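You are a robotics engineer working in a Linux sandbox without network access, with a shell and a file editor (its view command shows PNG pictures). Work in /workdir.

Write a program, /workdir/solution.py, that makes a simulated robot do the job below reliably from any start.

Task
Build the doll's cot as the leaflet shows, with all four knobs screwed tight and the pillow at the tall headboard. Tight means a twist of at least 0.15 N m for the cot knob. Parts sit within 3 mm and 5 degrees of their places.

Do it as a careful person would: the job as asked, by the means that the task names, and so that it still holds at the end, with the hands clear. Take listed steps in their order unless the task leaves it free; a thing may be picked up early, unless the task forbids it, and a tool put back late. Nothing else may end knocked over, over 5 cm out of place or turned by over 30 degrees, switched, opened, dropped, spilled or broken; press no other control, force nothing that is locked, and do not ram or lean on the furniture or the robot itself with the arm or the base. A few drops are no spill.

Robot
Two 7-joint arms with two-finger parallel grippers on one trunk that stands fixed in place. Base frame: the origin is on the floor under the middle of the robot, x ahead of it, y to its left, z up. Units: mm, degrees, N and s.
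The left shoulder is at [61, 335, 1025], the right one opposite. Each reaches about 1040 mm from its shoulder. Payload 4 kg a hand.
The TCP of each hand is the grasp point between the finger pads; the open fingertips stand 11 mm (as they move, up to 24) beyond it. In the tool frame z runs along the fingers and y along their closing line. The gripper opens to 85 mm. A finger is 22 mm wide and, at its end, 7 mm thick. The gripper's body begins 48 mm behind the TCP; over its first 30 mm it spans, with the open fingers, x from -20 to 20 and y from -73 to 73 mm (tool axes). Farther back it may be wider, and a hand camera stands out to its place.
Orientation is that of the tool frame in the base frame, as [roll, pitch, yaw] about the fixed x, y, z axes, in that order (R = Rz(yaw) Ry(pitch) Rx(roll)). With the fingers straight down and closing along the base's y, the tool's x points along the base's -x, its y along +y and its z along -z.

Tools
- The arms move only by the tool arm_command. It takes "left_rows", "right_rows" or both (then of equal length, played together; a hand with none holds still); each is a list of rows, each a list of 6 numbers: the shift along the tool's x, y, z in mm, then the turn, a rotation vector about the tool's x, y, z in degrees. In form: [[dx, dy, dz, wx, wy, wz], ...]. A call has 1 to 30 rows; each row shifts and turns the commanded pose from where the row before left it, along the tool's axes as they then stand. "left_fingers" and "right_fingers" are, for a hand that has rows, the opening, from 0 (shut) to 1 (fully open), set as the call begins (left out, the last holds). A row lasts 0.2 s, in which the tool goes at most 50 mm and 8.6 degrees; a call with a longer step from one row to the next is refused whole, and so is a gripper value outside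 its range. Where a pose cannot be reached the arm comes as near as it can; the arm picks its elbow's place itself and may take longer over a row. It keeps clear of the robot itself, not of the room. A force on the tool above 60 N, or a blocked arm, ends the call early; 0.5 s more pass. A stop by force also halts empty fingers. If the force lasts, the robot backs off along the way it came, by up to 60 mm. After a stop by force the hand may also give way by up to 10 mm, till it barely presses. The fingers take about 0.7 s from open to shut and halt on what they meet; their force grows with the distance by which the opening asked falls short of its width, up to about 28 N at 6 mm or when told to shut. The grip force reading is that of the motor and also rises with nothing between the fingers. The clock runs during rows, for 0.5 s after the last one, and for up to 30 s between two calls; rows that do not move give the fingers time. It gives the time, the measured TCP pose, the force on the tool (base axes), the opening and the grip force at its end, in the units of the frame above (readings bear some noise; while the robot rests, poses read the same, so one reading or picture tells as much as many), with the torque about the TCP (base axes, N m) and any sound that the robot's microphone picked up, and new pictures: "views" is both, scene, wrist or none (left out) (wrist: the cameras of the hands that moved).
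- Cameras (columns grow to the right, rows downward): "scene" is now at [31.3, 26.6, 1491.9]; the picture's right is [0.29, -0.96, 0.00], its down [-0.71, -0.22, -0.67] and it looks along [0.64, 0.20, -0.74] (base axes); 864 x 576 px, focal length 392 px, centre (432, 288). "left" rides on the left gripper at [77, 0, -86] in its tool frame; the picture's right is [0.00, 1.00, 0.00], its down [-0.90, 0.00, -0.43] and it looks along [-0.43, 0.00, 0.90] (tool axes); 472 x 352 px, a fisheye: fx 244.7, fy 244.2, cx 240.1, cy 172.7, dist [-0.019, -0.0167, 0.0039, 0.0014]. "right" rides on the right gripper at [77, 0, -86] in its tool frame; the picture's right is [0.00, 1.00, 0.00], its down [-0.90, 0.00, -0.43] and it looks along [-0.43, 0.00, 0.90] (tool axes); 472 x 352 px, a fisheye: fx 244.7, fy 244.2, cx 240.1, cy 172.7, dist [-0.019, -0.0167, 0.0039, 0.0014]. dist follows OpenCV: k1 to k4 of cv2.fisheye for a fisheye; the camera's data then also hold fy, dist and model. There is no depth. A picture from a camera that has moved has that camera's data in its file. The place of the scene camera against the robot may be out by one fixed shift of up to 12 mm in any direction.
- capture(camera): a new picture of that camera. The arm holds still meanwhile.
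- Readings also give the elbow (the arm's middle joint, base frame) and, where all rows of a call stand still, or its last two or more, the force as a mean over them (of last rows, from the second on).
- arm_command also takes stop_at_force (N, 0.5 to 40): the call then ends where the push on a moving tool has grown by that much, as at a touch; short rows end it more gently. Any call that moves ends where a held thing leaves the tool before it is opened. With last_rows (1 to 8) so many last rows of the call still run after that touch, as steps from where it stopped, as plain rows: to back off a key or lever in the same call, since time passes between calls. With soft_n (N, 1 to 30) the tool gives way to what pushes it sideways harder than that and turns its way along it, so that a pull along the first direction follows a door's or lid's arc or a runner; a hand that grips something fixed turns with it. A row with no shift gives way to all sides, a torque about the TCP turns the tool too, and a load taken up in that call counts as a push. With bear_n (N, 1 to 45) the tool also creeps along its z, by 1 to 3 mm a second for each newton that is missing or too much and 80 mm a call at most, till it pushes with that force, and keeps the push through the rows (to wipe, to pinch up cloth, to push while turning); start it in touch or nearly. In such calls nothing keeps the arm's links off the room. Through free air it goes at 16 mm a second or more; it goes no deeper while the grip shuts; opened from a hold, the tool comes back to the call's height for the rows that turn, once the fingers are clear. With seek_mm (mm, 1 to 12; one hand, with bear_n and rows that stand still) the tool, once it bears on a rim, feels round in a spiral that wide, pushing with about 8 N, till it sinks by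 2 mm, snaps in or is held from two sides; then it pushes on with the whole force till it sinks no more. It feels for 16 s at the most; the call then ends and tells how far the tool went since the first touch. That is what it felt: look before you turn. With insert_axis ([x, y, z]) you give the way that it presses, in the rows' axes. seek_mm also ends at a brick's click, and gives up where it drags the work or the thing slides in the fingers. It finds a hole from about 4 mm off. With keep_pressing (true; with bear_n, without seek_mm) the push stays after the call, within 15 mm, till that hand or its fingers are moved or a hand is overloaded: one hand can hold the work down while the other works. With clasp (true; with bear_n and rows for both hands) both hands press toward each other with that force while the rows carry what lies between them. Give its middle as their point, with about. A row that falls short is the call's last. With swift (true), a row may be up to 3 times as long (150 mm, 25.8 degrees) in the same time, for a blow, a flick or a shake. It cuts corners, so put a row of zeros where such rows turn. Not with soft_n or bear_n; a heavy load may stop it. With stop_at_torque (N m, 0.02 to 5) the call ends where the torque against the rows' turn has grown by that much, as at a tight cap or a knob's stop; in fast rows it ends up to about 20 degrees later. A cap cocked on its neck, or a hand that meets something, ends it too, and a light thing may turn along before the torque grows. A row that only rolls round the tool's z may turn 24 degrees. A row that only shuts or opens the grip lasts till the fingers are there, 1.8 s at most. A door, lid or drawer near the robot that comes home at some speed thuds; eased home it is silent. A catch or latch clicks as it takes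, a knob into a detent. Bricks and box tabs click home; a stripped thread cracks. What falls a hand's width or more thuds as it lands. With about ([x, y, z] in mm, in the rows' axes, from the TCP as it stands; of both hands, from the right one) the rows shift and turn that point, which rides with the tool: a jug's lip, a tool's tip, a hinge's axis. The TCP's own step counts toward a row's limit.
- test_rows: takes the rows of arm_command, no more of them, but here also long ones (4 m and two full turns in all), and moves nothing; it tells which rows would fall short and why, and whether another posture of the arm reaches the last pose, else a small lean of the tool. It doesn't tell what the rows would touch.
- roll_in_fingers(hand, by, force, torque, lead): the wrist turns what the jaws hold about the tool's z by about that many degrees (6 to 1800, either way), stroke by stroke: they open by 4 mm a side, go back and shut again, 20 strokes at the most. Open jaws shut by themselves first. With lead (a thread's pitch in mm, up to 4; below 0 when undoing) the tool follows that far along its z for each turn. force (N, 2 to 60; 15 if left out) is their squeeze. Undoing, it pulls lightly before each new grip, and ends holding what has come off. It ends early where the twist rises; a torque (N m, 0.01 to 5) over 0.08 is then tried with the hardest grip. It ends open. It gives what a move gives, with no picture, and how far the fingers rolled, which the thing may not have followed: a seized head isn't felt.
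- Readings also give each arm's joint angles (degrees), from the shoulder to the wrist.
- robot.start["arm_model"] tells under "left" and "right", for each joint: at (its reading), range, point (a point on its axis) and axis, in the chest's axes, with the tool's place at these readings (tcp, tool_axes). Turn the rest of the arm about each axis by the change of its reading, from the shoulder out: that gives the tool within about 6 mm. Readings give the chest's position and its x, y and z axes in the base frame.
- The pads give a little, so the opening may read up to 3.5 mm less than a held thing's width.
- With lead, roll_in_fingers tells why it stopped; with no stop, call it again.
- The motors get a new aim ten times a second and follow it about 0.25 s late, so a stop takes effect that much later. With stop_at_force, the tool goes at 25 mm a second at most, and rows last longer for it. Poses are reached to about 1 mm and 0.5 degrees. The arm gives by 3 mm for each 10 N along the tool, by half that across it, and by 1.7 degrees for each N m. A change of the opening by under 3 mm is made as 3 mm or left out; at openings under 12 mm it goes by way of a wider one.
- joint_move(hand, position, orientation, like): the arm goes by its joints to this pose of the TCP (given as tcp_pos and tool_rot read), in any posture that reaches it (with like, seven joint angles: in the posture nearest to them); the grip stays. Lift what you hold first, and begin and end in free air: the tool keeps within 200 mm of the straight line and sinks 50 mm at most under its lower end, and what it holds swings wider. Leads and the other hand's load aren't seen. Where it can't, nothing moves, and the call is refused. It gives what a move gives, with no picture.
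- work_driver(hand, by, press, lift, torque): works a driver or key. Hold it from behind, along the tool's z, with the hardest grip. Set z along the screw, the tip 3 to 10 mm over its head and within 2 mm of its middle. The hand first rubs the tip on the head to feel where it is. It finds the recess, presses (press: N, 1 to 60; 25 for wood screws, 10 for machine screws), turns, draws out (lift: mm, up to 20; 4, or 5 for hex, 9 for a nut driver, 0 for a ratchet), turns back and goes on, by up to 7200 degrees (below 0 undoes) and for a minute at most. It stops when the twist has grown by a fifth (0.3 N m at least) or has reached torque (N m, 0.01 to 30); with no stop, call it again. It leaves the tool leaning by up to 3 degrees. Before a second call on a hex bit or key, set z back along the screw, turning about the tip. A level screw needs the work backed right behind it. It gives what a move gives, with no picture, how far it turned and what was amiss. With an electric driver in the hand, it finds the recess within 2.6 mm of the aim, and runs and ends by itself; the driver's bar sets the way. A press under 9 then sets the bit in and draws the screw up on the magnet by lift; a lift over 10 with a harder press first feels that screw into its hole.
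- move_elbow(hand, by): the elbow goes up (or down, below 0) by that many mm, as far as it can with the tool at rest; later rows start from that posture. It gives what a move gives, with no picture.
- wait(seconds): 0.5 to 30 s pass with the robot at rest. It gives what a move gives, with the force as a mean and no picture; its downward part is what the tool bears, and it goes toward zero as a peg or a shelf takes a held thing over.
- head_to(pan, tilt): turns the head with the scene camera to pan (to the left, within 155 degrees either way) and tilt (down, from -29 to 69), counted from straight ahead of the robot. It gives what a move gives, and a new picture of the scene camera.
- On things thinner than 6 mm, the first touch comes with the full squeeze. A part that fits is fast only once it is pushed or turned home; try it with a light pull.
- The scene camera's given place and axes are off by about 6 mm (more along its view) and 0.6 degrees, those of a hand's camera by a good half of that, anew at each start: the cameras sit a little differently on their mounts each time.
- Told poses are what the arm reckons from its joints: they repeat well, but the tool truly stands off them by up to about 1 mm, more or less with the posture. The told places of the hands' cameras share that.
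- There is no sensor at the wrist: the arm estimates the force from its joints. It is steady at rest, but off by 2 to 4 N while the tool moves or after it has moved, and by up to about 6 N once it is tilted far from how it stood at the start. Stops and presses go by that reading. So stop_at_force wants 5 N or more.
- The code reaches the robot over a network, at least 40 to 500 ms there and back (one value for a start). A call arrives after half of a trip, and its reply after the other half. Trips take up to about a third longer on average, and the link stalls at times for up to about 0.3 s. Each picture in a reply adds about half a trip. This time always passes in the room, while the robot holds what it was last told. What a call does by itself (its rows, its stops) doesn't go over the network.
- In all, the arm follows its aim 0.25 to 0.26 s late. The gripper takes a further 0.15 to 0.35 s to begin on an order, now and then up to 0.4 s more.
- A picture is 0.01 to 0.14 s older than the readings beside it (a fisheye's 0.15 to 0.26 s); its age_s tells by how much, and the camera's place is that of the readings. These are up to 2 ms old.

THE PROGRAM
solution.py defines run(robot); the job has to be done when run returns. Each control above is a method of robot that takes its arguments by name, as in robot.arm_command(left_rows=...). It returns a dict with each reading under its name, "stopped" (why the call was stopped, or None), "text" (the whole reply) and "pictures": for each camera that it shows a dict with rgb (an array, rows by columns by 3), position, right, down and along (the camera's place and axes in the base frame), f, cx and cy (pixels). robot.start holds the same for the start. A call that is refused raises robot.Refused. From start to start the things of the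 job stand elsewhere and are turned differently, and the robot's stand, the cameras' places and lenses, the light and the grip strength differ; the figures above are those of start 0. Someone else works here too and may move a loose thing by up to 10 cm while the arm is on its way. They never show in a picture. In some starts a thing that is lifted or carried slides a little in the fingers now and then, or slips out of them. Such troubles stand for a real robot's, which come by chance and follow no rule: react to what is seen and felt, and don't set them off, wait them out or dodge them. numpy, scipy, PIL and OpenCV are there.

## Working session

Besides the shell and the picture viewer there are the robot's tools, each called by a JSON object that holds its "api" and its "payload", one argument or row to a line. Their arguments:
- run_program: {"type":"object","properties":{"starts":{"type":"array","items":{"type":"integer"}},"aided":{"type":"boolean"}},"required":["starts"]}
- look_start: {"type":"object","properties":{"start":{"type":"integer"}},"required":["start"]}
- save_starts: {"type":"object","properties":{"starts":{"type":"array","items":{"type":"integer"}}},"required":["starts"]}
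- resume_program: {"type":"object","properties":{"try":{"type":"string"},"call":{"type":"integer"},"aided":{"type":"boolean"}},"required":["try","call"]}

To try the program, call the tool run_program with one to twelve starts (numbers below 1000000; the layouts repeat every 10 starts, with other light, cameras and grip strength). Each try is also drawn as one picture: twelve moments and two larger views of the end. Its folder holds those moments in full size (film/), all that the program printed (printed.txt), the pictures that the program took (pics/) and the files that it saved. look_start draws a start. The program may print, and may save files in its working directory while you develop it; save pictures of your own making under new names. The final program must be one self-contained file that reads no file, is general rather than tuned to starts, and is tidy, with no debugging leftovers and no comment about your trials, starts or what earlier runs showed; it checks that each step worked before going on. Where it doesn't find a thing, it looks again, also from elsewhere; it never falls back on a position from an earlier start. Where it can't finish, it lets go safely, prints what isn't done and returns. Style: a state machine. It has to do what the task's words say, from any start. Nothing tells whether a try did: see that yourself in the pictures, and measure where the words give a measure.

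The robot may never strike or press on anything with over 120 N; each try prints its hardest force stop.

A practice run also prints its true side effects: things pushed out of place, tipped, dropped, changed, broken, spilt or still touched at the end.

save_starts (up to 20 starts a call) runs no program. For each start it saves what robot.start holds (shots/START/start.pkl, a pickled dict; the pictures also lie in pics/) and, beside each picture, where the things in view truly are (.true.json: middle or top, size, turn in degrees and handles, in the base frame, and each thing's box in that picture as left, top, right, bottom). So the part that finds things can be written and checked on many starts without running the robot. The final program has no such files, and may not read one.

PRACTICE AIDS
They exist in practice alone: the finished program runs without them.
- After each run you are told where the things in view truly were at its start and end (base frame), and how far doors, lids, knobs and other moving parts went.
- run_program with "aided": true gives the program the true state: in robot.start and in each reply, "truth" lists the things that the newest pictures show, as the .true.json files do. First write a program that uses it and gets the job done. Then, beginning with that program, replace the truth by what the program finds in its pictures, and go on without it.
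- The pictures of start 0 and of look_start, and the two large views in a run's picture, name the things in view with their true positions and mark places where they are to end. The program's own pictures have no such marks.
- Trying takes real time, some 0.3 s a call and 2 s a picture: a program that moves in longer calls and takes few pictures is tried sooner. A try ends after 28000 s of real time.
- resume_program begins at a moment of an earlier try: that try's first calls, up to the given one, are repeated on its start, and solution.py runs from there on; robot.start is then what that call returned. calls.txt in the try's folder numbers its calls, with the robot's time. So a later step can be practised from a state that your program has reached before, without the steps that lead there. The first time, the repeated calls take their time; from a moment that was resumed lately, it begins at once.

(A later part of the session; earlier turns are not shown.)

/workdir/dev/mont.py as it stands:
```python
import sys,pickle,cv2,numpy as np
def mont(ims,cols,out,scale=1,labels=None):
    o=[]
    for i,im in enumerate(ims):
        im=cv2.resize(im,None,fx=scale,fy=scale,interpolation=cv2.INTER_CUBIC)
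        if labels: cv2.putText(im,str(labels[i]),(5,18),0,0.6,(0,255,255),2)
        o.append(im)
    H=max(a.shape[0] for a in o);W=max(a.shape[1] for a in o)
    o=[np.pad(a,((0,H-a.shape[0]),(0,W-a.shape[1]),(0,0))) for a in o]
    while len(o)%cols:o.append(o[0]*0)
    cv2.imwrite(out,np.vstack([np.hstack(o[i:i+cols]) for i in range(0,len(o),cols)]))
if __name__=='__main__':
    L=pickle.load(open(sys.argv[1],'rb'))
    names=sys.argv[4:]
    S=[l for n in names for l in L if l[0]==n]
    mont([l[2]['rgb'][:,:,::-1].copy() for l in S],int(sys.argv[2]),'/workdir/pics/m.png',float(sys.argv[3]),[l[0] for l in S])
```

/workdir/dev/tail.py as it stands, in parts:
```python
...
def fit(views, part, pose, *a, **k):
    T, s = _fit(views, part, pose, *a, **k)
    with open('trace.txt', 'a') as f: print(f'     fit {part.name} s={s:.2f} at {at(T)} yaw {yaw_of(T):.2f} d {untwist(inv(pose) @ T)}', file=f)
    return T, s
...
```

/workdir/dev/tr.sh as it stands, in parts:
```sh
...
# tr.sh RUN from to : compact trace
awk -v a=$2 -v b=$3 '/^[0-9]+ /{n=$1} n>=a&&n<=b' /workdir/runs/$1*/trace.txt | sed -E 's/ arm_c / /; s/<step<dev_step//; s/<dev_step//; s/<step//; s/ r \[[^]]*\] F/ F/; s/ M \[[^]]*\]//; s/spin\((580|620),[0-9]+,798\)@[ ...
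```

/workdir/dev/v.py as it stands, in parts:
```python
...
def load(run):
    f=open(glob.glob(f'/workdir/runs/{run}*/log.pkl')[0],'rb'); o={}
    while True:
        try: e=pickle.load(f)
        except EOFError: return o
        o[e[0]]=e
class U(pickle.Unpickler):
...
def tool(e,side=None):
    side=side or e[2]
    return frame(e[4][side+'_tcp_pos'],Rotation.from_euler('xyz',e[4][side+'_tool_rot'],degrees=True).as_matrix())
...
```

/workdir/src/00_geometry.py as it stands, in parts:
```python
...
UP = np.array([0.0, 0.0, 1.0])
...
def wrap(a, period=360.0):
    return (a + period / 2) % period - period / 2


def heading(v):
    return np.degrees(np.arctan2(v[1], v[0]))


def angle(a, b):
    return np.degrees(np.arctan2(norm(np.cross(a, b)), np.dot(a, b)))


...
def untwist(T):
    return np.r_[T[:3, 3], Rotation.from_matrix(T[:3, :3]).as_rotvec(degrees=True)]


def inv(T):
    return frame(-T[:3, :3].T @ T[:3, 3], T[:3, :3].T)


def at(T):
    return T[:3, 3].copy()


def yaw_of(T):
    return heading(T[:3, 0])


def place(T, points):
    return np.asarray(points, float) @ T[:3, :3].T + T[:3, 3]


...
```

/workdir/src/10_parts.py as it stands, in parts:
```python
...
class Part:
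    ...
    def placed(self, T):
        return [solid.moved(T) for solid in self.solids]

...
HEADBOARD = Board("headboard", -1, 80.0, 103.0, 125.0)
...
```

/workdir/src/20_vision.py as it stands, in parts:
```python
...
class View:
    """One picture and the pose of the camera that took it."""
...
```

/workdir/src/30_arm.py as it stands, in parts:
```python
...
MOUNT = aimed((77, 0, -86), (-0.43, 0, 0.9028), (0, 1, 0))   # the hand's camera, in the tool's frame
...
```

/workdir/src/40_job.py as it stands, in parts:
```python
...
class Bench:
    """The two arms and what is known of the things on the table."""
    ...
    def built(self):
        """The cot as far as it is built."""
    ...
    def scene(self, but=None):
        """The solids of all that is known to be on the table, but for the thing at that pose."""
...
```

View /workdir/pics/m.png

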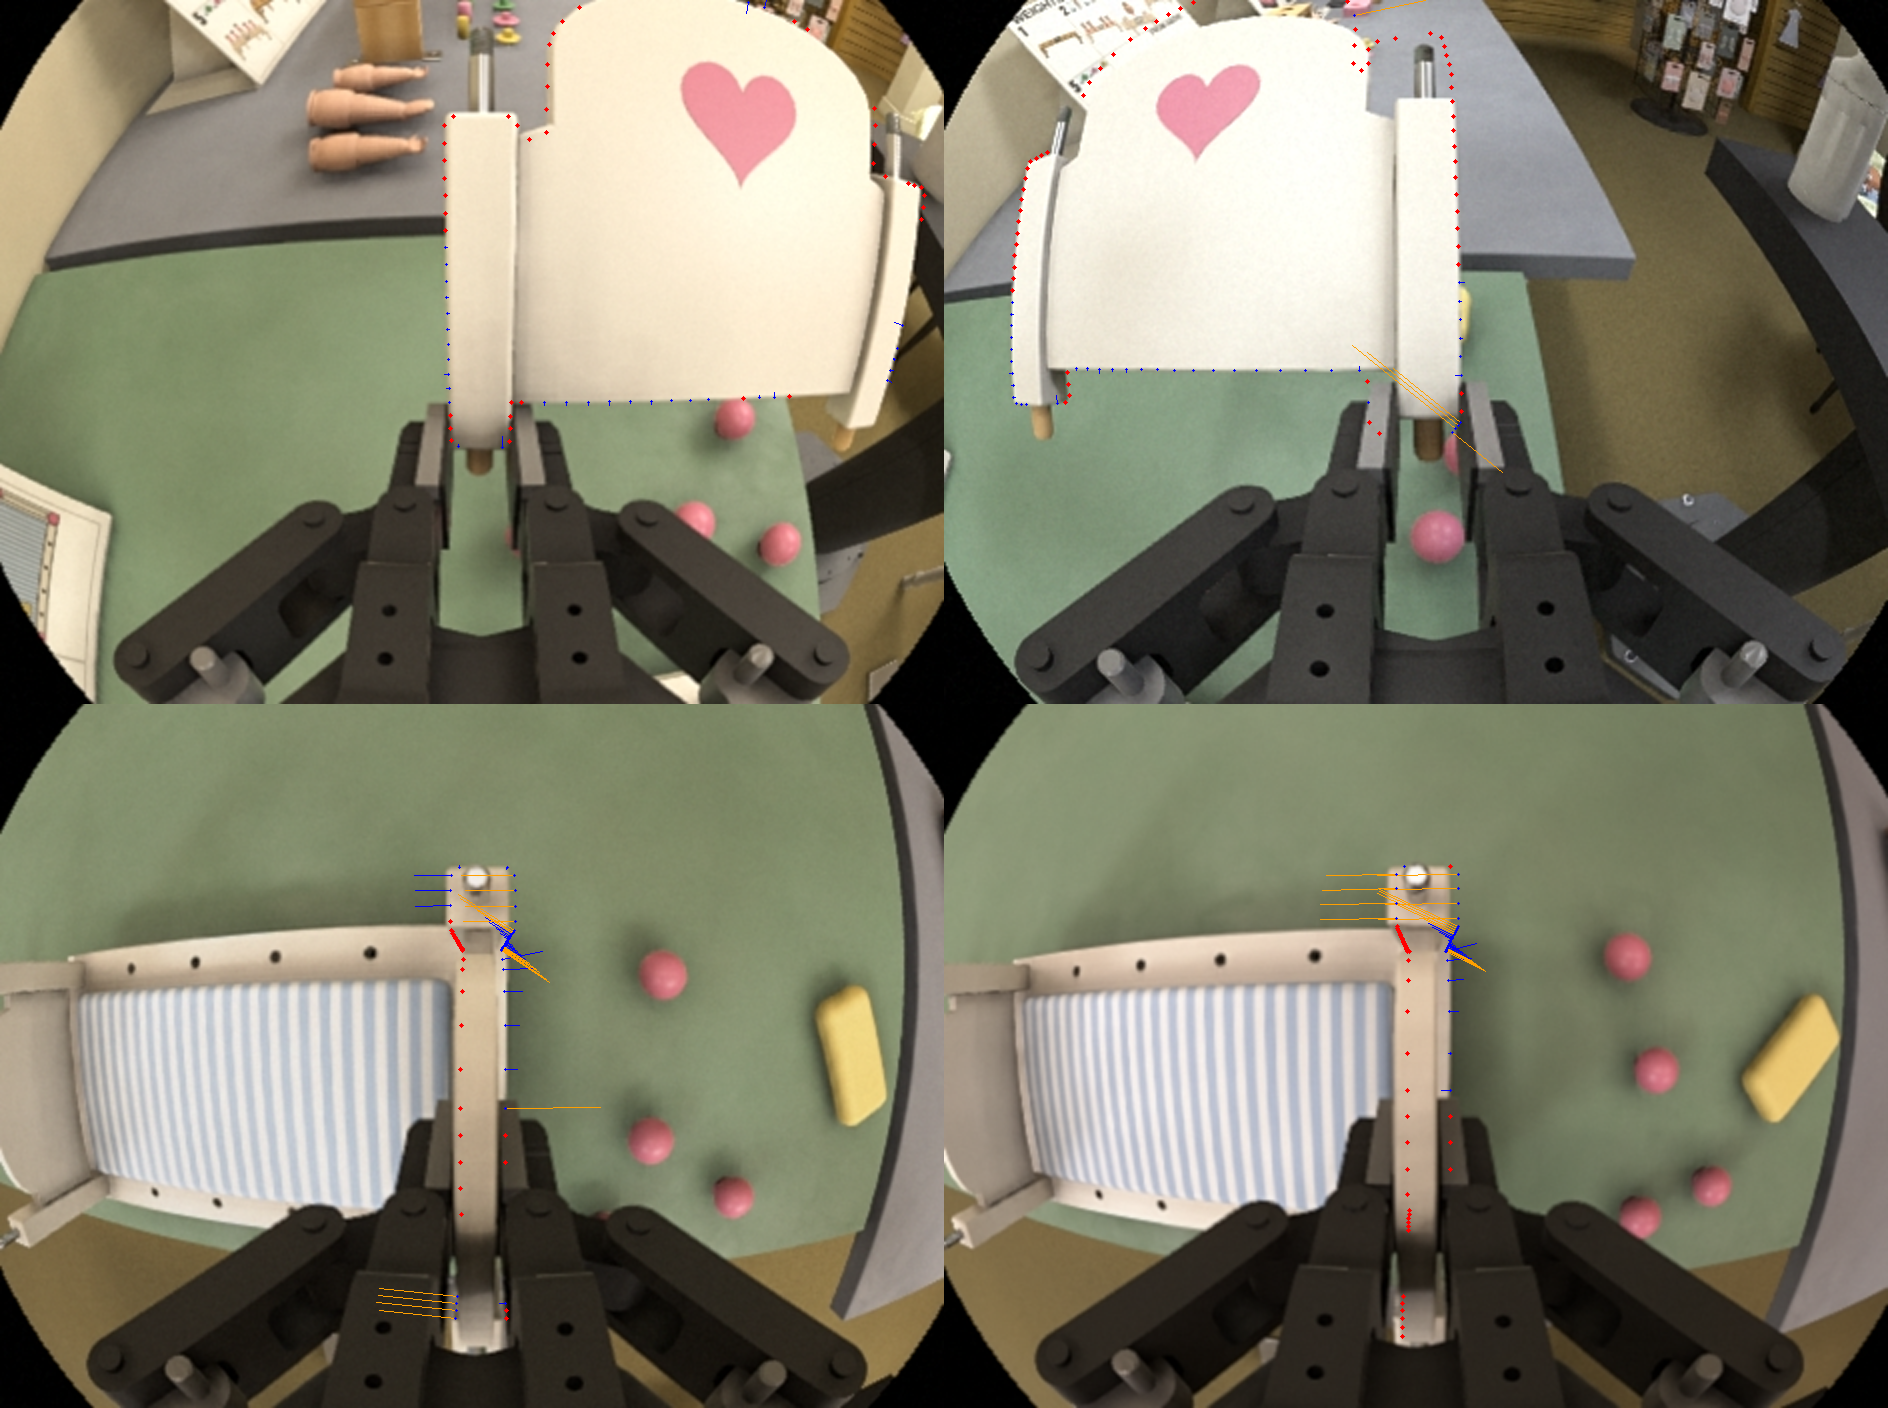

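```bash
cd /workdir && for s in 20 22 23 26 27 29 1 3; do echo "== $s"; grep -E "## (high|footboard|headboard|press|== set_board)" runs/024_start$s/trace.txt | awk '/set_board/{c++; printf "\n   "; next} c>=1 && c<=2' | sed -E 's/ +## //; s/board//; s/ +/ /g; s/in hand/ih/; s/ -?0\. / /g' | head -24 | tr '\n' ';' | cut -c1-900; echo; done; for s in 22 26 1; do echo "== $s"; grep -E "## (high|spindle slid)" runs/024_start$s/trace.txt | tail -26 | sed -E 's/ +## //; s/ +/ /g; s/spindle //' | tr '\n' ';'; echo;  grep -E "## (rail ends|knob high|roll|hard|pillow at)" runs/024_start$s/trace.txt | sed -E 's/ +## //; s/ +/ /g; s/the twist at the wrist rose to the torque asked for/T/' | tr '\n' ';'; echo; done
```

```text
== 20
;foot slid 0.4;foot ih [-0.47 -0.02 0. ] 0.6;high [0.6 0.2 ];press [-0.08 0.51 -1.23] [ 0.52 1.31 -1.23] [-1.6, 0.2, 3.2];press [0.41 0.45 0.15] [0.71 0.55 0.15] [0.2, -1.2, -0.4];head ih [ 0.26 -0.68 -2.74 2.23 -0.9 -0.11] 0.42;head ih [-0.63 1.73 -0. -0.54] 0.79;;head slid 0.6;head ih [ 0.57 -1.38 0. ] 0.53;high [ 0.2 0.3 12.1];head slid 0.0;head ih [ 0.18 0.02 -0. ] 0.52;high [ -0.4 10.1];head slid 0.0;head ih [ 5.91 0.96 -0. ] 0.5;high [ 0.5 0.3 12.2];head slid -0.3;head ih [ 0.32 -0.88 -0. ] 0.48;high [ 0.1 -0.9 12.2];head slid -0.2;head ih [ 3.52 1.23 -0. ] 0.32;high [ 0.3 0.6 12.5];

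== 22
;foot slid -0.1;foot ih [ 0.7 0.03 0. ] 0.64;high [ 0.6 0.1 ];press [ 0.05 0.36 -0.61] [-0.15 0.26 -0.61] [-0.6, -1.4, 3.3];press [-0.4 0.68 0.11] [ 0.5 0.98 -0.09] [-1.2, -1.0, 3.8];head ih [ 0.24 -0.06 -0.28 -2.97 -0.28 -0.17] 0.41;head ih [ 0.55 -0.87 0. 0.09] 0.71;;head slid -0.4;head ih [-0.05 0.09 0. ] 0.76;high [-0.4 0.7 9.3];head slid -0.1;head ih [-0.03 -0.08 -0. ] 0.74;high [-0.1 0.2];press [ 0.53 -0.02 -1.07] [ 1.23 4.68 -1.17] [0.4, 2.1, 1.4];high [-0.7 -0.3 -0.1];high [-0. 0.1 0.1];high [-0.2 -0.1 0.1];high [-0.3 0.4 -0.2];high [ 0.7 0.2 ];high [-0.5 -0.2 -0.1];high [-0.1 -0.4 0.1];high [-0.1 0. ];

== 23
;foot slid -0.3;foot ih [ 0.99 -0.21 0. ] 0.61;high [ 0.2 -0.2 0.2];press [0.32 0.26 0.44] [2.92 0.36 0.54] [0.4, 0.9, 0.2];press [ 0.03 -0.72 0.44] [ 1.13 -0.12 0.34] [-0.1, -0.2, 3.4];head ih [ -0.99 0.94 13.86 -0.37 -11.84 0.55] 0.35;head ih [ -0.93 1.24 13.84 -0.32 -12.15 0.3 ] 0.35;

== 26
;foot slid -0.1;foot ih [ 0.21 -0.02 -0. ] 0.57;high [ 0.4 0.3 ];press [ 0.12 -0.66 -0.33] [ 3.52 -0.26 -0.23] [-0.8, -0.3, 1.8];press [ 0.25 0.11 -0.53] [ 0.95 0.51 -0.33] [-1.2, 0.5, 0.9];head ih [ 0.44 -0.98 -3.03 0.91 -1.16 0.38] 0.44;head ih [-1.1 0.53 0. -0.68] 0.75;;head slid -0.5;head ih [0.63 0.03 0. ] 0.71;high [ 1. -0.1 11.6];head slid 5.1;head ih [-0.17 0.09 0. ] 0.75;high [-0.8 0.2 10.3];head slid 0.0;head ih [0.08 0.09 0. ] 0.78;high [ 0.1 0.4 12. ];head slid -0.1;head ih [ 0.09 -0.13 0. ] 0.76;high [ 0.4 0.2 11.6];head slid -0.1;head ih [-0.01 0.1 -0. ] 0.78;high [0.7 0.3 0.1];

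== 27
;foot slid -0.4;foot ih [ 1.26 -0.08 -0. ] 0.58;high [ 0.3 -0.2];press [-0.21 0.08 -1.23] [-0.01 0.18 -1.33] [-1.5, -0.5, 3.4];press [ 0.39 -0.17 -0.12] [ 1.09 -0.07 -0.02] [-1.7, 0.5, 1.2];head ih [-0.32 -0.8 -3.24 0.34 1.53 -0.72] 0.48;head ih [-0.52 -0.02 0. 0.59] 0.72;;head slid -1.2;head ih [ 0.9 -2.54 0. ] 0.44;high [-0.5 -0.4 9.4];head slid 0.1;head ih [ 0.13 -0.77 -0. ] 0.42;high [-0.2 0.5 12.1];head slid 0.1;head ih [ 0.33 -0.83 0. ] 0.4;high [ 0.2 0.2 12.1];head slid -0.2;head ih [ 0.83 -0.77 0. ] 0.41;high [-0.5 -0.1 12.2];head slid 0.2;head ih [ 2.25 -0.41 -0. ] 0.39;high [-0.6 -0.1 11.8];

== 29
;foot slid 0.1;foot ih [ 0.07 -0.36 0. ] 0.65;high [ 0.2 0.4 -0.2];press [-0.84 0.11 -0.29] [-0.54 0.41 -0.39] [0.5, -0.9, 1.5];press [ 0.22 0.65 -0.17] [1.82 0.65 0.13] [0.3, 0.2, 0.0];head ih [ 0.2 -0.49 -1.7 0.44 -0.45 -0.11] 0.48;head ih [-0.54 -0.37 0. 0.04] 0.76;;head slid 0.2;head ih [ 1.56 -2.2 -0. ] 0.45;high [ 1.8 -0.5 9.1];head slid -0.1;head ih [ 0.08 -0.89 0. ] 0.41;high [ 1. 0.6 12.1];head slid -0.3;head ih [ 0.29 -0.5 0. ] 0.4;high [ 0.2 0.2 12.4];head slid 0.2;head ih [-0.18 0.29 -0. ] 0.42;high [ 0.1 0.4 11.9];head slid -0.1;head ih [ 0.04 -0.74 0. ] 0.44;high [ 0.1 12. ];

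== 1
;foot slid -0.6;foot ih [-1.56 -0.21 0. ] 0.54;high [-0.5 10.8];foot slid -0.0;foot ih [ 0.74 0.28 -0. ] 0.61;high [ 0.2 -0.1 ];press [ 0.12 0.06 -1.02] [ 0.52 0.36 -1.12] [0.6, 2.1, 3.9];press [ 0.83 -0.12 -0.4 ] [ 2.03 0.28 -0.1 ] [0.8, 1.8, 1.9];head ih [ 0.39 0.07 -2.31 0.4 -0.61 0.05] 0.51;head ih [-1.14 0.36 0. -0.23] 0.76;;head slid -0.4;head ih [-0.26 -0.21 0. ] 0.72;high [-0. 0.1 0.2];press [ 0.51 0.61 -0.77] [ 0.51 5.31 -0.37] [-3.1, -0.9, 1.7];high [-0.1 0.2 -0.2];high [0.3 0.2 0.1];high [-0.3 -0.1];high [-0.2 0.2 -0.2];high [0.4 0.1 ];high [ 0.4 -0.3 0.2];high [ 0.4 0.4 -0.2];high [0.4 0.1];

== 3
;foot slid -0.1;foot ih [ 1.57 0.13 -0. ] 0.9;high [ 0.6 0.6 ];press [ 0.24 -0.17 0.18] [2.94 0.23 0.18] [0.1, -1.5, -0.2];press [-0. 0.19 0.18] [1.2 0.89 0.28] [0.0, -0.1, 2.3];head ih [ -0.47 1.61 14.13 -1.53 -11.67 1.11] 0.36;head ih [ -0.04 2.06 16.6 -0.13 -13.73 1.47] 0.38;head ih [ -0.09 2.17 17.47 -0.65 -14.36 1.4 ] 0.4;head ih [ -0.07 2.18 16.86 -0.4 -14.35 1.41] 0.39;

== 22
high [ 0.6 0.1 -0. ];high [-0.4 0.7 9.3];high [-0.1 0. 0.2];slid 0.1;high [-0.7 -0.3 -0.1];slid 0.2;high [-0. 0.1 0.1];slid -0.7;high [-0.2 -0.1 0.1];slid -0.3;high [-0.3 0.4 -0.2];slid -0.4;high [ 0.7 0.2 -0. ];slid 1.3;high [-0.5 -0.2 -0.1];slid 0.4;high [-0.1 -0.4 0.1];slid 0.7;high [-0.1 -0. 0. ];high [-0. -0.2 0.3];high [ 0.4 -0.2 0.2];high [-0.6 -0. 0.1];high [ 0.2 -0.6 0.5];
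rail ends [-0.74 -0.59];rail ends [22.01 22.06];rail ends [25.2 15.9];rail ends [22.37 22.16];rail ends [14.97 14.6 ];rail ends [14.67 14.77];rail ends [15.06 14.34];rail ends [25.33 23.74];rail ends [22.44 21.8 ];rail ends [26.71 23.06];rail ends [22.37 22.05];rail ends [14.57 15.4 ];rail ends [14.85 13.99];rail ends [ 0.44 -0.56];roll 7 T 37.0;hard 0.21 31.0;roll 8 T 2.0;knob high -0.8;roll 7 T 31.0;hard 0.08 30.5;roll 8 T 2.0;knob high -0.9;roll 7 T 37.0;hard 0.22 30.8;roll 8 T 1.0;knob high -0.7;roll 7 T 37.0;hard 0.13 30.8;roll 8 T 1.0;knob high -0.7;
== 26
high [ 0.4 0.3 -0. ];high [ 1. -0.1 11.6];high [-0.8 0.2 10.3];high [ 0.1 0.4 12. ];high [ 0.4 0.2 11.6];high [0.7 0.3 0.1];slid -0.7;high [-0.2 -0.1 -0.1];slid -0.2;high [-0.2 0.1 0.2];slid 0.2;high [ 0.2 0.1 -0.2];slid -0.1;high [ 0. -0.1 -0. ];slid -0.3;high [ 0.2 -0. 0.2];slid 0.6;high [-0.5 -0. 0. ];slid 0.7;high [-0.2 0.1 -0.1];slid -0.6;high [0.2 0.3 0.3];high [0.4 0.1 0.2];high [1. 0.2 0. ];high [-0.3 -0.3 0.2];high [ 0.2 -0.3 0.1];
rail ends [-0.74 -0.97];rail ends [13.92 0.14];rail ends [13.82 0.34];rail ends [13.87 0.08];rail ends [29.59 21.91];rail ends [13.82 13.76];rail ends [13.67 13.66];rail ends [14.28 -0.33];rail ends [-0.07 -1.18];roll 7 T 32.0;hard 0.43 39.1;roll 8 T 1.0;knob high -1.4;roll 7 T 37.0;hard 0.52 39.8;roll 8 T 1.0;knob high -1.4;roll 7 T 32.0;hard 0.59 39.7;roll 8 T 1.0;knob high -1.2;roll 7 T 37.0;hard 0.48 39.4;roll 8 T 1.0;knob high -1.2;pillow at -27.6 0.1 0.3 1.0 None;pillow at -53.4 0.2 0.5 1.0 58.4;pillow at -75.5 -0.8 1.0 1.0 58.2;pillow at -82.4 -0.8 0.6 1.0 58.5;
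== 1
high [-0.5 -0. 10.8];high [ 0.2 -0.1 -0. ];high [-0. 0.1 0.2];slid -0.6;high [-0.1 0.2 -0.2];slid -0.1;high [0.3 0.2 0.1];slid -0.8;high [-0.3 -0. -0.1];slid 0.0;high [-0.2 0.2 -0.2];slid 0.0;high [0.4 0.1 0. ];slid 0.1;high [ 0.4 -0.3 0.2];slid -0.3;high [ 0.4 0.4 -0.2];slid 0.3;high [0.4 0. 0.1];high [ 0.2 -0.1 0. ];high [0.4 0.1 0.2];high [-0.2 -0.3 0.2];high [ 0.1 -0.7 0.3];
rail ends [14.68 20.1 ];rail ends [13.88 14.05];rail ends [13.19 13.72];rail ends [-1.22 -0.66];rail ends [-0.9 -0.81];roll 7 T 48.0;hard -0.07 22.5;roll 8 T 2.0;knob high -1.0;roll 7 T 37.0;hard 0.05 22.9;roll 8 T 2.0;knob high -1.2;roll 7 T 32.0;hard 0.01 22.2;roll 8 T 2.0;knob high -1.2;roll 7 T 32.0;hard 0.34 22.4;roll 8 T 1.0;knob high -1.2;pillow at -27.1 -0.4 -0.0 1.0 None;pillow at -53.2 -0.2 -0.0 1.0 59.2;pillow at -76.3 -0.2 -0.1 1.0 59.2;pillow at -80.9 -0.3 -0.2 1.0 58.8;
```

```bash
cd /workdir/dev && cat > t24.py <<'E'
from v import *
class R: start={}
for s in (20,22,26,27,29,1,3,23):
    run=f'024_start{s} '.strip(); L=load(run+'/../'+run) if 0 else None
    import pickle
    f=open(f'/workdir/runs/{run}/log.pkl','rb'); L={}
    while True:
        try: e=pickle.load(f); L[e[0]]=e
        except EOFError: break
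    f=open(f'/workdir/runs/{run}/states.pkl','rb'); S=[]
    while True:
        try: S.append(U(f).load())
        except EOFError: break
    seen=set()
    for i,(n0,st) in enumerate(S[:-1]):
        if st['state']!='set_board': continue
        k=1 if st['boards'] else 0; a=st['arms'][k]; b=a['load']
        if b.name in seen: continue
        seen.add(b.name)
        job=Bench(R()); job.__dict__.update({k:v for k,v in st.items() if k!='arms'})
        n=[n for n in L if n>n0 and L[n][1].startswith('view<plug')][0]
        e=L[n]; v=View(e[3],tool(e)@a['mount']); T=tool(e)@a['held']
        cot,sup=fit([v],job.built(),job.cot,around=job.scene(but=job.cot)+b.placed(T))
        tb=[t for t in e[5] if b.name[:4] in t['name']][0]; tc=[t for t in e[5] if 'base' in t['name']][0]
        mid=(b.top-12)/2 if b is HEADBOARD else 48
        eb=place(T,[0,mid,0])-tb['centre']; ec=at(cot)-tc['centre']
        print(s,b.name[:4],'board err',eb,'cot err',ec[:2],'rel (cot frame)',((eb-ec)@cot[:3,:3])[:2],'yaw',round(wrap(heading(T[:3,0])-tb['yaw'],90),1),round(wrap(yaw_of(cot)-tc['yaw'],90),1),'tilt',round(angle(T[:3,1],UP),1),tb['tilt'],'mount',untwist(inv(MOUNT)@a['mount']).round(1))
E
python t24.py
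```

```text
20 foot board err [-0.67  0.19  0.51] cot err [-0.35 -0.24] rel (cot frame) [0.39 0.38] yaw -0.1 0.1 tilt 0.4 0 mount [-0.4 -1.9 -8.3  0.   0.3  0.1]
20 head board err [0.18 0.29 0.41] cot err [-0.24  0.09] rel (cot frame) [ 0.19 -0.43] yaw -0.2 -0.4 tilt 0.2 0 mount [ 0.8  0.7 -0.1 -0.1  0.1 -0.2]
22 foot board err [-0.08  0.08  0.33] cot err [0.31 0.11] rel (cot frame) [-0.05  0.38] yaw 0.0 -0.0 tilt 0.2 0 mount [ 2.8 -2.5  0.4 -0.3 -0.1  0.2]
22 head board err [-0.4  -0.12 -0.45] cot err [0.64 0.68] rel (cot frame) [-0.78  1.05] yaw 0.2 0.1 tilt 0.2 0 mount [-2.5  3.6 -7.2  0.4  0.2 -0. ]
26 foot board err [0.22 0.66 0.83] cot err [0.15 0.09] rel (cot frame) [-0.1  -0.57] yaw -0.1 -0.0 tilt 0.2 0 mount [ 1.8  1.5 -4.7 -0.1 -0.1 -0.1]
26 head board err [ 0.12  0.05 -0.4 ] cot err [ 1.03 -0.07] rel (cot frame) [0.15 0.9 ] yaw -0.6 0.3 tilt 0.2 0 mount [-2.3  1.1  2.7  0.1 -0.2  0.3]
27 foot board err [-0.53  1.19 -0.36] cot err [-0.09  1.56] rel (cot frame) [-0.31  0.49] yaw 0.4 -0.4 tilt 0.4 0 mount [ 1.   2.2 -2.8 -0.2  0.2  0.1]
27 head board err [ 0.81 -0.08 -1.48] cot err [ 1.7  -1.79] rel (cot frame) [1.73 0.84] yaw -0.1 -0.4 tilt 0.3 0 mount [ 2.   1.2 -2.   0.  -0.   0.1]
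29 foot board err [-0.22 -0.1   0.48] cot err [-0.25  0.24] rel (cot frame) [-0.34 -0.02] yaw 0.1 0.3 tilt 0.1 0 mount [-0.3  3.8 -2.1 -0.6 -0.2 -0. ]
29 head board err [1.14 0.38 0.24] cot err [-0.06  0.24] rel (cot frame) [ 0.1 -1.2] yaw -0.1 -0.2 tilt 0.2 0 mount [ 1.7  1.2 -1.4 -0.2  0.1 -0.3]
1 foot board err [ 0.87 -0.05 -0.1 ] cot err [0.46 0.92] rel (cot frame) [-0.96 -0.43] yaw 0.3 0.1 tilt 0.0 0 mount [-0.3  0.8 -8.2 -0.1  0.1  0.4]
1 head board err [-0.23  0.6  -0.36] cot err [0.86 0.69] rel (cot frame) [-0.06  1.09] yaw -0.1 -0.4 tilt 0.1 0 mount [-1.9  1.4  1.3  0.2  0.1  0.1]Traceback (most recent call last):
  File "/workdir/dev/t24.py", line 24, in <module>
    tb=[t for t in e[5] if b.name[:4] in t['name']][0]; tc=[t for t in e[5] if 'base' in t['name']][0]
       ~~~~~~~~~~~~~~~~~~~~~~~~~~~~~~~~~~~~~~~~~~~~^^^
IndexError: list index out of range
```

```bash
cd /workdir && wc -l src/*.py dev/tail.py && cat build.sh && cat src/00_geometry.py src/10_parts.py
```

```text
  113 src/00_geometry.py
  164 src/10_parts.py
  202 src/20_vision.py
  182 src/30_arm.py
  219 src/40_job.py
  519 src/50_states.py
   73 dev/tail.py
 1472 total
#!/bin/bash
# build.sh [experiment-file]: dev build with logging
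cd /workdir
cat src/*.py dev/tail.py > solution.py
if [ -n "$1" ]; then cat "$1" >> solution.py; else printf 'def dev_run(job):\n    job.run()\n' >> solution.py; fi
python -m py_compile solution.py && echo built
"""Builds the doll's spindle cot: boards, spindles, rails, knobs and pillow, in the leaflet's order.

Units are mm, degrees, N and N m. Poses are 4 x 4 matrices in the robot's base frame.
"""
from collections import Counter
from copy import copy
from functools import cached_property

import cv2
import numpy as np
from scipy.spatial.transform import Rotation


class Trouble(Exception):
    """A step has not worked; the state machine lets go, looks again and repeats it."""


# ---------------------------------------------------------------- poses

UP = np.array([0.0, 0.0, 1.0])


def norm(v):
    return np.linalg.norm(v, axis=-1)


def unit(v):
    v = np.asarray(v, float)
    return v / (norm(v)[..., None] + 1e-12)


def sin(a):
    return np.sin(np.radians(a))


def cos(a):
    return np.cos(np.radians(a))


def wrap(a, period=360.0):
    return (a + period / 2) % period - period / 2


def heading(v):
    return np.degrees(np.arctan2(v[1], v[0]))


def angle(a, b):
    return np.degrees(np.arctan2(norm(np.cross(a, b)), np.dot(a, b)))


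def frame(p=(0, 0, 0), R=np.eye(3)):
    T = np.eye(4)
    T[:3, :3], T[:3, 3] = R, p
    return T


def shift(x=0.0, y=0.0, z=0.0):
    return frame((x, y, z))


def turn(x=0.0, y=0.0, z=0.0):
    return frame(R=Rotation.from_rotvec([x, y, z], degrees=True).as_matrix())


def twist(v):
    return shift(*v[:3]) @ turn(*v[3:])


def untwist(T):
    return np.r_[T[:3, 3], Rotation.from_matrix(T[:3, :3]).as_rotvec(degrees=True)]


def inv(T):
    return frame(-T[:3, :3].T @ T[:3, 3], T[:3, :3].T)


def at(T):
    return T[:3, 3].copy()


def yaw_of(T):
    return heading(T[:3, 0])


def place(T, points):
    return np.asarray(points, float) @ T[:3, :3].T + T[:3, 3]


def flat(x, y, z, yaw=0.0):
    return shift(x, y, z) @ turn(z=yaw)


def down(p, yaw=0.0):
    """The tool upright at p, with its camera's side toward yaw."""
    return flat(*p, yaw) @ turn(x=180)


def aimed(p, z, x):
    z = unit(z)
    y = unit(np.cross(z, x))
    return frame(p, np.c_[np.cross(y, z), y, z])


def apart(A, B):
    """How far two poses or points lie apart, seen from above."""
    a, b = (at(T) if np.ndim(T) == 2 else np.asarray(T) for T in (A, B))
    return norm(a[:2] - b[:2])


def like(T, other, period):
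    """Of the poses that a symmetric part has at T, the one turned most like the other pose."""
    return T @ turn(z=period * round((yaw_of(other) - yaw_of(T)) / period))


# ---------------------------------------------------------------- the kit's parts

POST_X, ROW_Y = 122.0, 66.0            # the base's corner holes, from its middle
SPINDLE_X = (-72.0, -24.0, 24.0, 72.0)
ALONG_ROW = (-POST_X,) + SPINDLE_X + (POST_X,)
PLATE_TOP = 32.0                       # over the table
MATTRESS_TOP = 16.0                    # this and the next three: over the plate
POST_TOP = 85.0
STUD_TOP = 108.0
RAIL_TOP = 100.0
DOWEL, PIN = 12.0, 9.0                 # the pegs of a board and of a spindle
BALL, BALL_UP = 12.0, 16.0             # a knob's radius, and its middle over its foot
THREAD, PITCH = 5.7, 1.0               # how far a knob screws down, in all and with each turn
PILLOW_X = -82.0


def along(a, b, pitch):
    a, b = np.asarray(a, float), np.asarray(b, float)
    n = max(1, round(norm(b - a) / pitch))
    return a + (np.arange(n)[:, None] + 0.5) / n * (b - a)


def edge(a, b, face, other, pitch):
    """Rows of a point on the edge, its direction and the normals of the two faces that meet there."""
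    return [[*p, *unit(np.subtract(b, a)), *face, *other] for p in along(a, b, pitch)]


def oblong(x, y, cx=0.0, cy=0.0):
    return np.array([[-x, -y], [x, -y], [x, y], [-x, y]]) + [cx, cy]


def circle(radius, corners=8):
    a = np.arange(corners) * 360 / corners
    return radius * np.c_[cos(a), sin(a)]


class Solid:
    """A convex prism over a polygon that runs anticlockwise."""

    def __init__(self, colour, polygon, low, high, pitch=6.0):
        self.colour, self.polygon = colour, polygon
        ends = np.roll(polygon, -1, 0)
        outs = unit(np.cross(np.c_[ends - polygon, np.zeros(len(ends))], UP))
        self.normals = np.r_[outs, [UP, -UP]]
        self.limits = np.r_[(outs[:, :2] * polygon).sum(1), high, -low]
        rows = []
        for a, b, out, before in zip(polygon, ends, outs, np.roll(outs, 1, 0)):
            rows += edge([*a, low], [*b, low], out, -UP, pitch) + edge([*a, high], [*b, high], out, UP, pitch)
            rows += edge([*a, low], [*a, high], out, before, pitch)
        self.edges = np.reshape(rows, (-1, 4, 3))

    def moved(self, T):
        other = copy(self)
        other.normals, other.edges = self.normals @ T[:3, :3].T, self.edges @ T[:3, :3].T
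        other.limits = self.limits + other.normals @ at(T)
        other.edges[:, 0] += at(T)
        return other


def first_hit(solids, eye, points):
    """Where the ray from eye through each point first meets a solid: 1 is at the point, inf is nowhere."""
    first = np.full(len(points), np.inf)
    for solid in solids:
        slope = (points - eye) @ solid.normals.T + 1e-9
        t = (solid.limits - solid.normals @ eye) / slope
        enter, leave = np.where(slope < 0, t, -np.inf).max(1), np.where(slope > 0, t, np.inf).min(1)
        first = np.where((enter < leave) & (enter > 0), np.minimum(first, enter), first)
    return first


class Part:
    """A kind of part: its colour, solids and holes, and how high its frame lies when it lies on the table."""

    def __init__(self, name, colour, solids, height, holes=(), period=180):
        self.name, self.colour, self.solids, self.height, self.period = name, colour, solids, height, period
        self.holes = np.array(holes, float).reshape(-1, 3)
        self.plan = [solid.polygon for solid in solids if solid.colour == colour]

    def placed(self, T):
        return [solid.moved(T) for solid in self.solids]

    def outline(self, eye):
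        """Points of the outline as seen from eye, with its direction and its outward normal there."""
        p, way, face, other = np.vstack([s.edges for s in self.solids if s.colour == self.colour]).swapaxes(0, 1)
        sight = unit(eye - p)
        out = unit(np.cross(way, sight))
        out *= np.sign((out * (face + other)).sum(1))[:, None]
        rim = ((face * sight).sum(1) > 0) != ((other * sight).sum(1) > 0)
        p, way, out = p[rim], way[rim], out[rim]
        free = np.isinf(first_hit(self.solids, eye, p + 0.7 * out)) & np.isinf(first_hit(self.solids, eye, p + 3 * out))
        free &= first_hit([s for s in self.solids if s.colour != self.colour], eye, p - 2 * out) > 1
        return p[free], way[free], out[free]


class Ball(Part):
    def outline(self, eye):
        """All of the ball's rim but its lowest quarter, where the collar shows."""
        F = aimed((0, 0, 0), eye, UP + [1e-3, 0, 0])
        out = place(F, np.c_[circle(1, 48), np.zeros(48)][np.abs(np.arange(48) - 24) > 6])
        return out * BALL / np.sqrt(1 - (BALL / norm(eye)) ** 2), np.cross(F[:3, 2], out) / 2, out


class Cushion(Part):
    def outline(self, eye):
        p, way, out = super().outline(eye)
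        straight = (np.abs(p[:, 0]) < 33) | (np.abs(p[:, 1]) < 12)
        return p[straight], way[straight], out[straight]


class Board(Part):
    """Its frame: x across, y up the posts from their feet, z out of the face that is to look inward."""

    def __init__(self, name, end, shoulder, spring, top):
        a = np.arange(0, 181, 12.0)
        crown = np.r_[[[50, shoulder - 1]], np.c_[50 * cos(a), spring + (top - spring) * sin(a)], [[-50, shoulder - 1]]]
        solids = [Solid("white", crown, -4, 4), Solid("white", oblong(58, shoulder / 2 - 6, 0, shoulder / 2 + 6), -4, 4)]
        for x in (-ROW_Y, ROW_Y):
            solids += [Solid("white", oblong(8, POST_TOP / 2, x, POST_TOP / 2), -8, 8, 4.0),
                       Solid("wood", oblong(4, DOWEL / 2, x, -DOWEL / 2), -4, 4),
                       Solid("steel", oblong(2.5, 12, x, STUD_TOP - 12), -2.5, 2.5)]
        super().__init__(name, "white", solids, 8.0, period=360)
        self.end, self.top = end, top
        self.seat = aimed((end * POST_X, 0, 0), (-end, 0, 0), (0, -end, 0))


class Spindle(Part):
    """Its frame lies in the under side of the lower collar, whose near rim is what is seen of it in the hand."""

    def outline(self, eye):
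        a = heading(eye) + np.arange(-75, 76, 12.5)
        radial, way = np.c_[cos(a), sin(a), 0 * a], np.c_[-sin(a), cos(a), 0 * a]
        p = 5.8 * radial + 0.3 * UP
        out = unit(np.cross(way, eye - p))
        return p, way / 4, out * np.sign((out * radial).sum(1))[:, None]


class Pads(Part):
    """The two edges of each wide open pad that stand out darkest, in the tool's frame."""

    def outline(self, eye):
        rows = []
        for y in (-42.55, 42.55):
            rows += edge([-10.6, y, -14], [-10.6, y, 8], [-1, 0, 0], [0, 0, 0], 2.0)
            rows += edge([-8, y, 10.6], [7, y, 10.6], [0, 0, 1], [0, 0, 0], 2.0)
        p, way, face, _ = np.split(np.array(rows), 4, axis=1)
        out = unit(np.cross(way, eye - p))
        return p, way / 2, out * np.sign((out * face).sum(1))[:, None]


# The base's frame lies on its plate, with x toward the footboard.
BASE = Part("base", "white", [Solid("white", oblong(134, 78), -14, 0), Solid("blue", oblong(107, 53), 0, MATTRESS_TOP - 1)],
            PLATE_TOP, [(x, y, 0) for y in (-ROW_Y, ROW_Y) for x in ALONG_ROW])
MATTRESS = Part("mattress", "blue", BASE.solids[1:], PLATE_TOP + MATTRESS_TOP)
RAIL = Part("rail", "white", [Solid("white", oblong(131, 8), -7.5, 7.5)], 7.5, [(x, 0, 7.5) for x in ALONG_ROW])
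FOOTBOARD = Board("footboard", 1, 63.0, 63.0, 85.0)
HEADBOARD = Board("headboard", -1, 80.0, 103.0, 125.0)
SPINDLE = Spindle("spindle", "wood", [Solid("wood", circle(6.2), 0, POST_TOP, 12.0), Solid("wood", circle(3, 4), -PIN, POST_TOP + PIN, 12.0)], 6.0)
RACK = Part("rack", "brown", [Solid("brown", oblong(78, 36), -16, 0)], 16.0)
RACK_HOLES = [(x, y, 0) for x in (-60, -20, 20, 60) for y in (-20, 20)]
PILLOW = Cushion("pillow", "yellow", [Solid("yellow", oblong(42, 21), -6, 6, 4.0)], 11.0)
KNOB = Ball("knob", "pink", [Solid("pink", circle(BALL, 12), -BALL, BALL)], BALL_UP, period=1)
PADS = Pads("pads", "black", [], 0.0)
```

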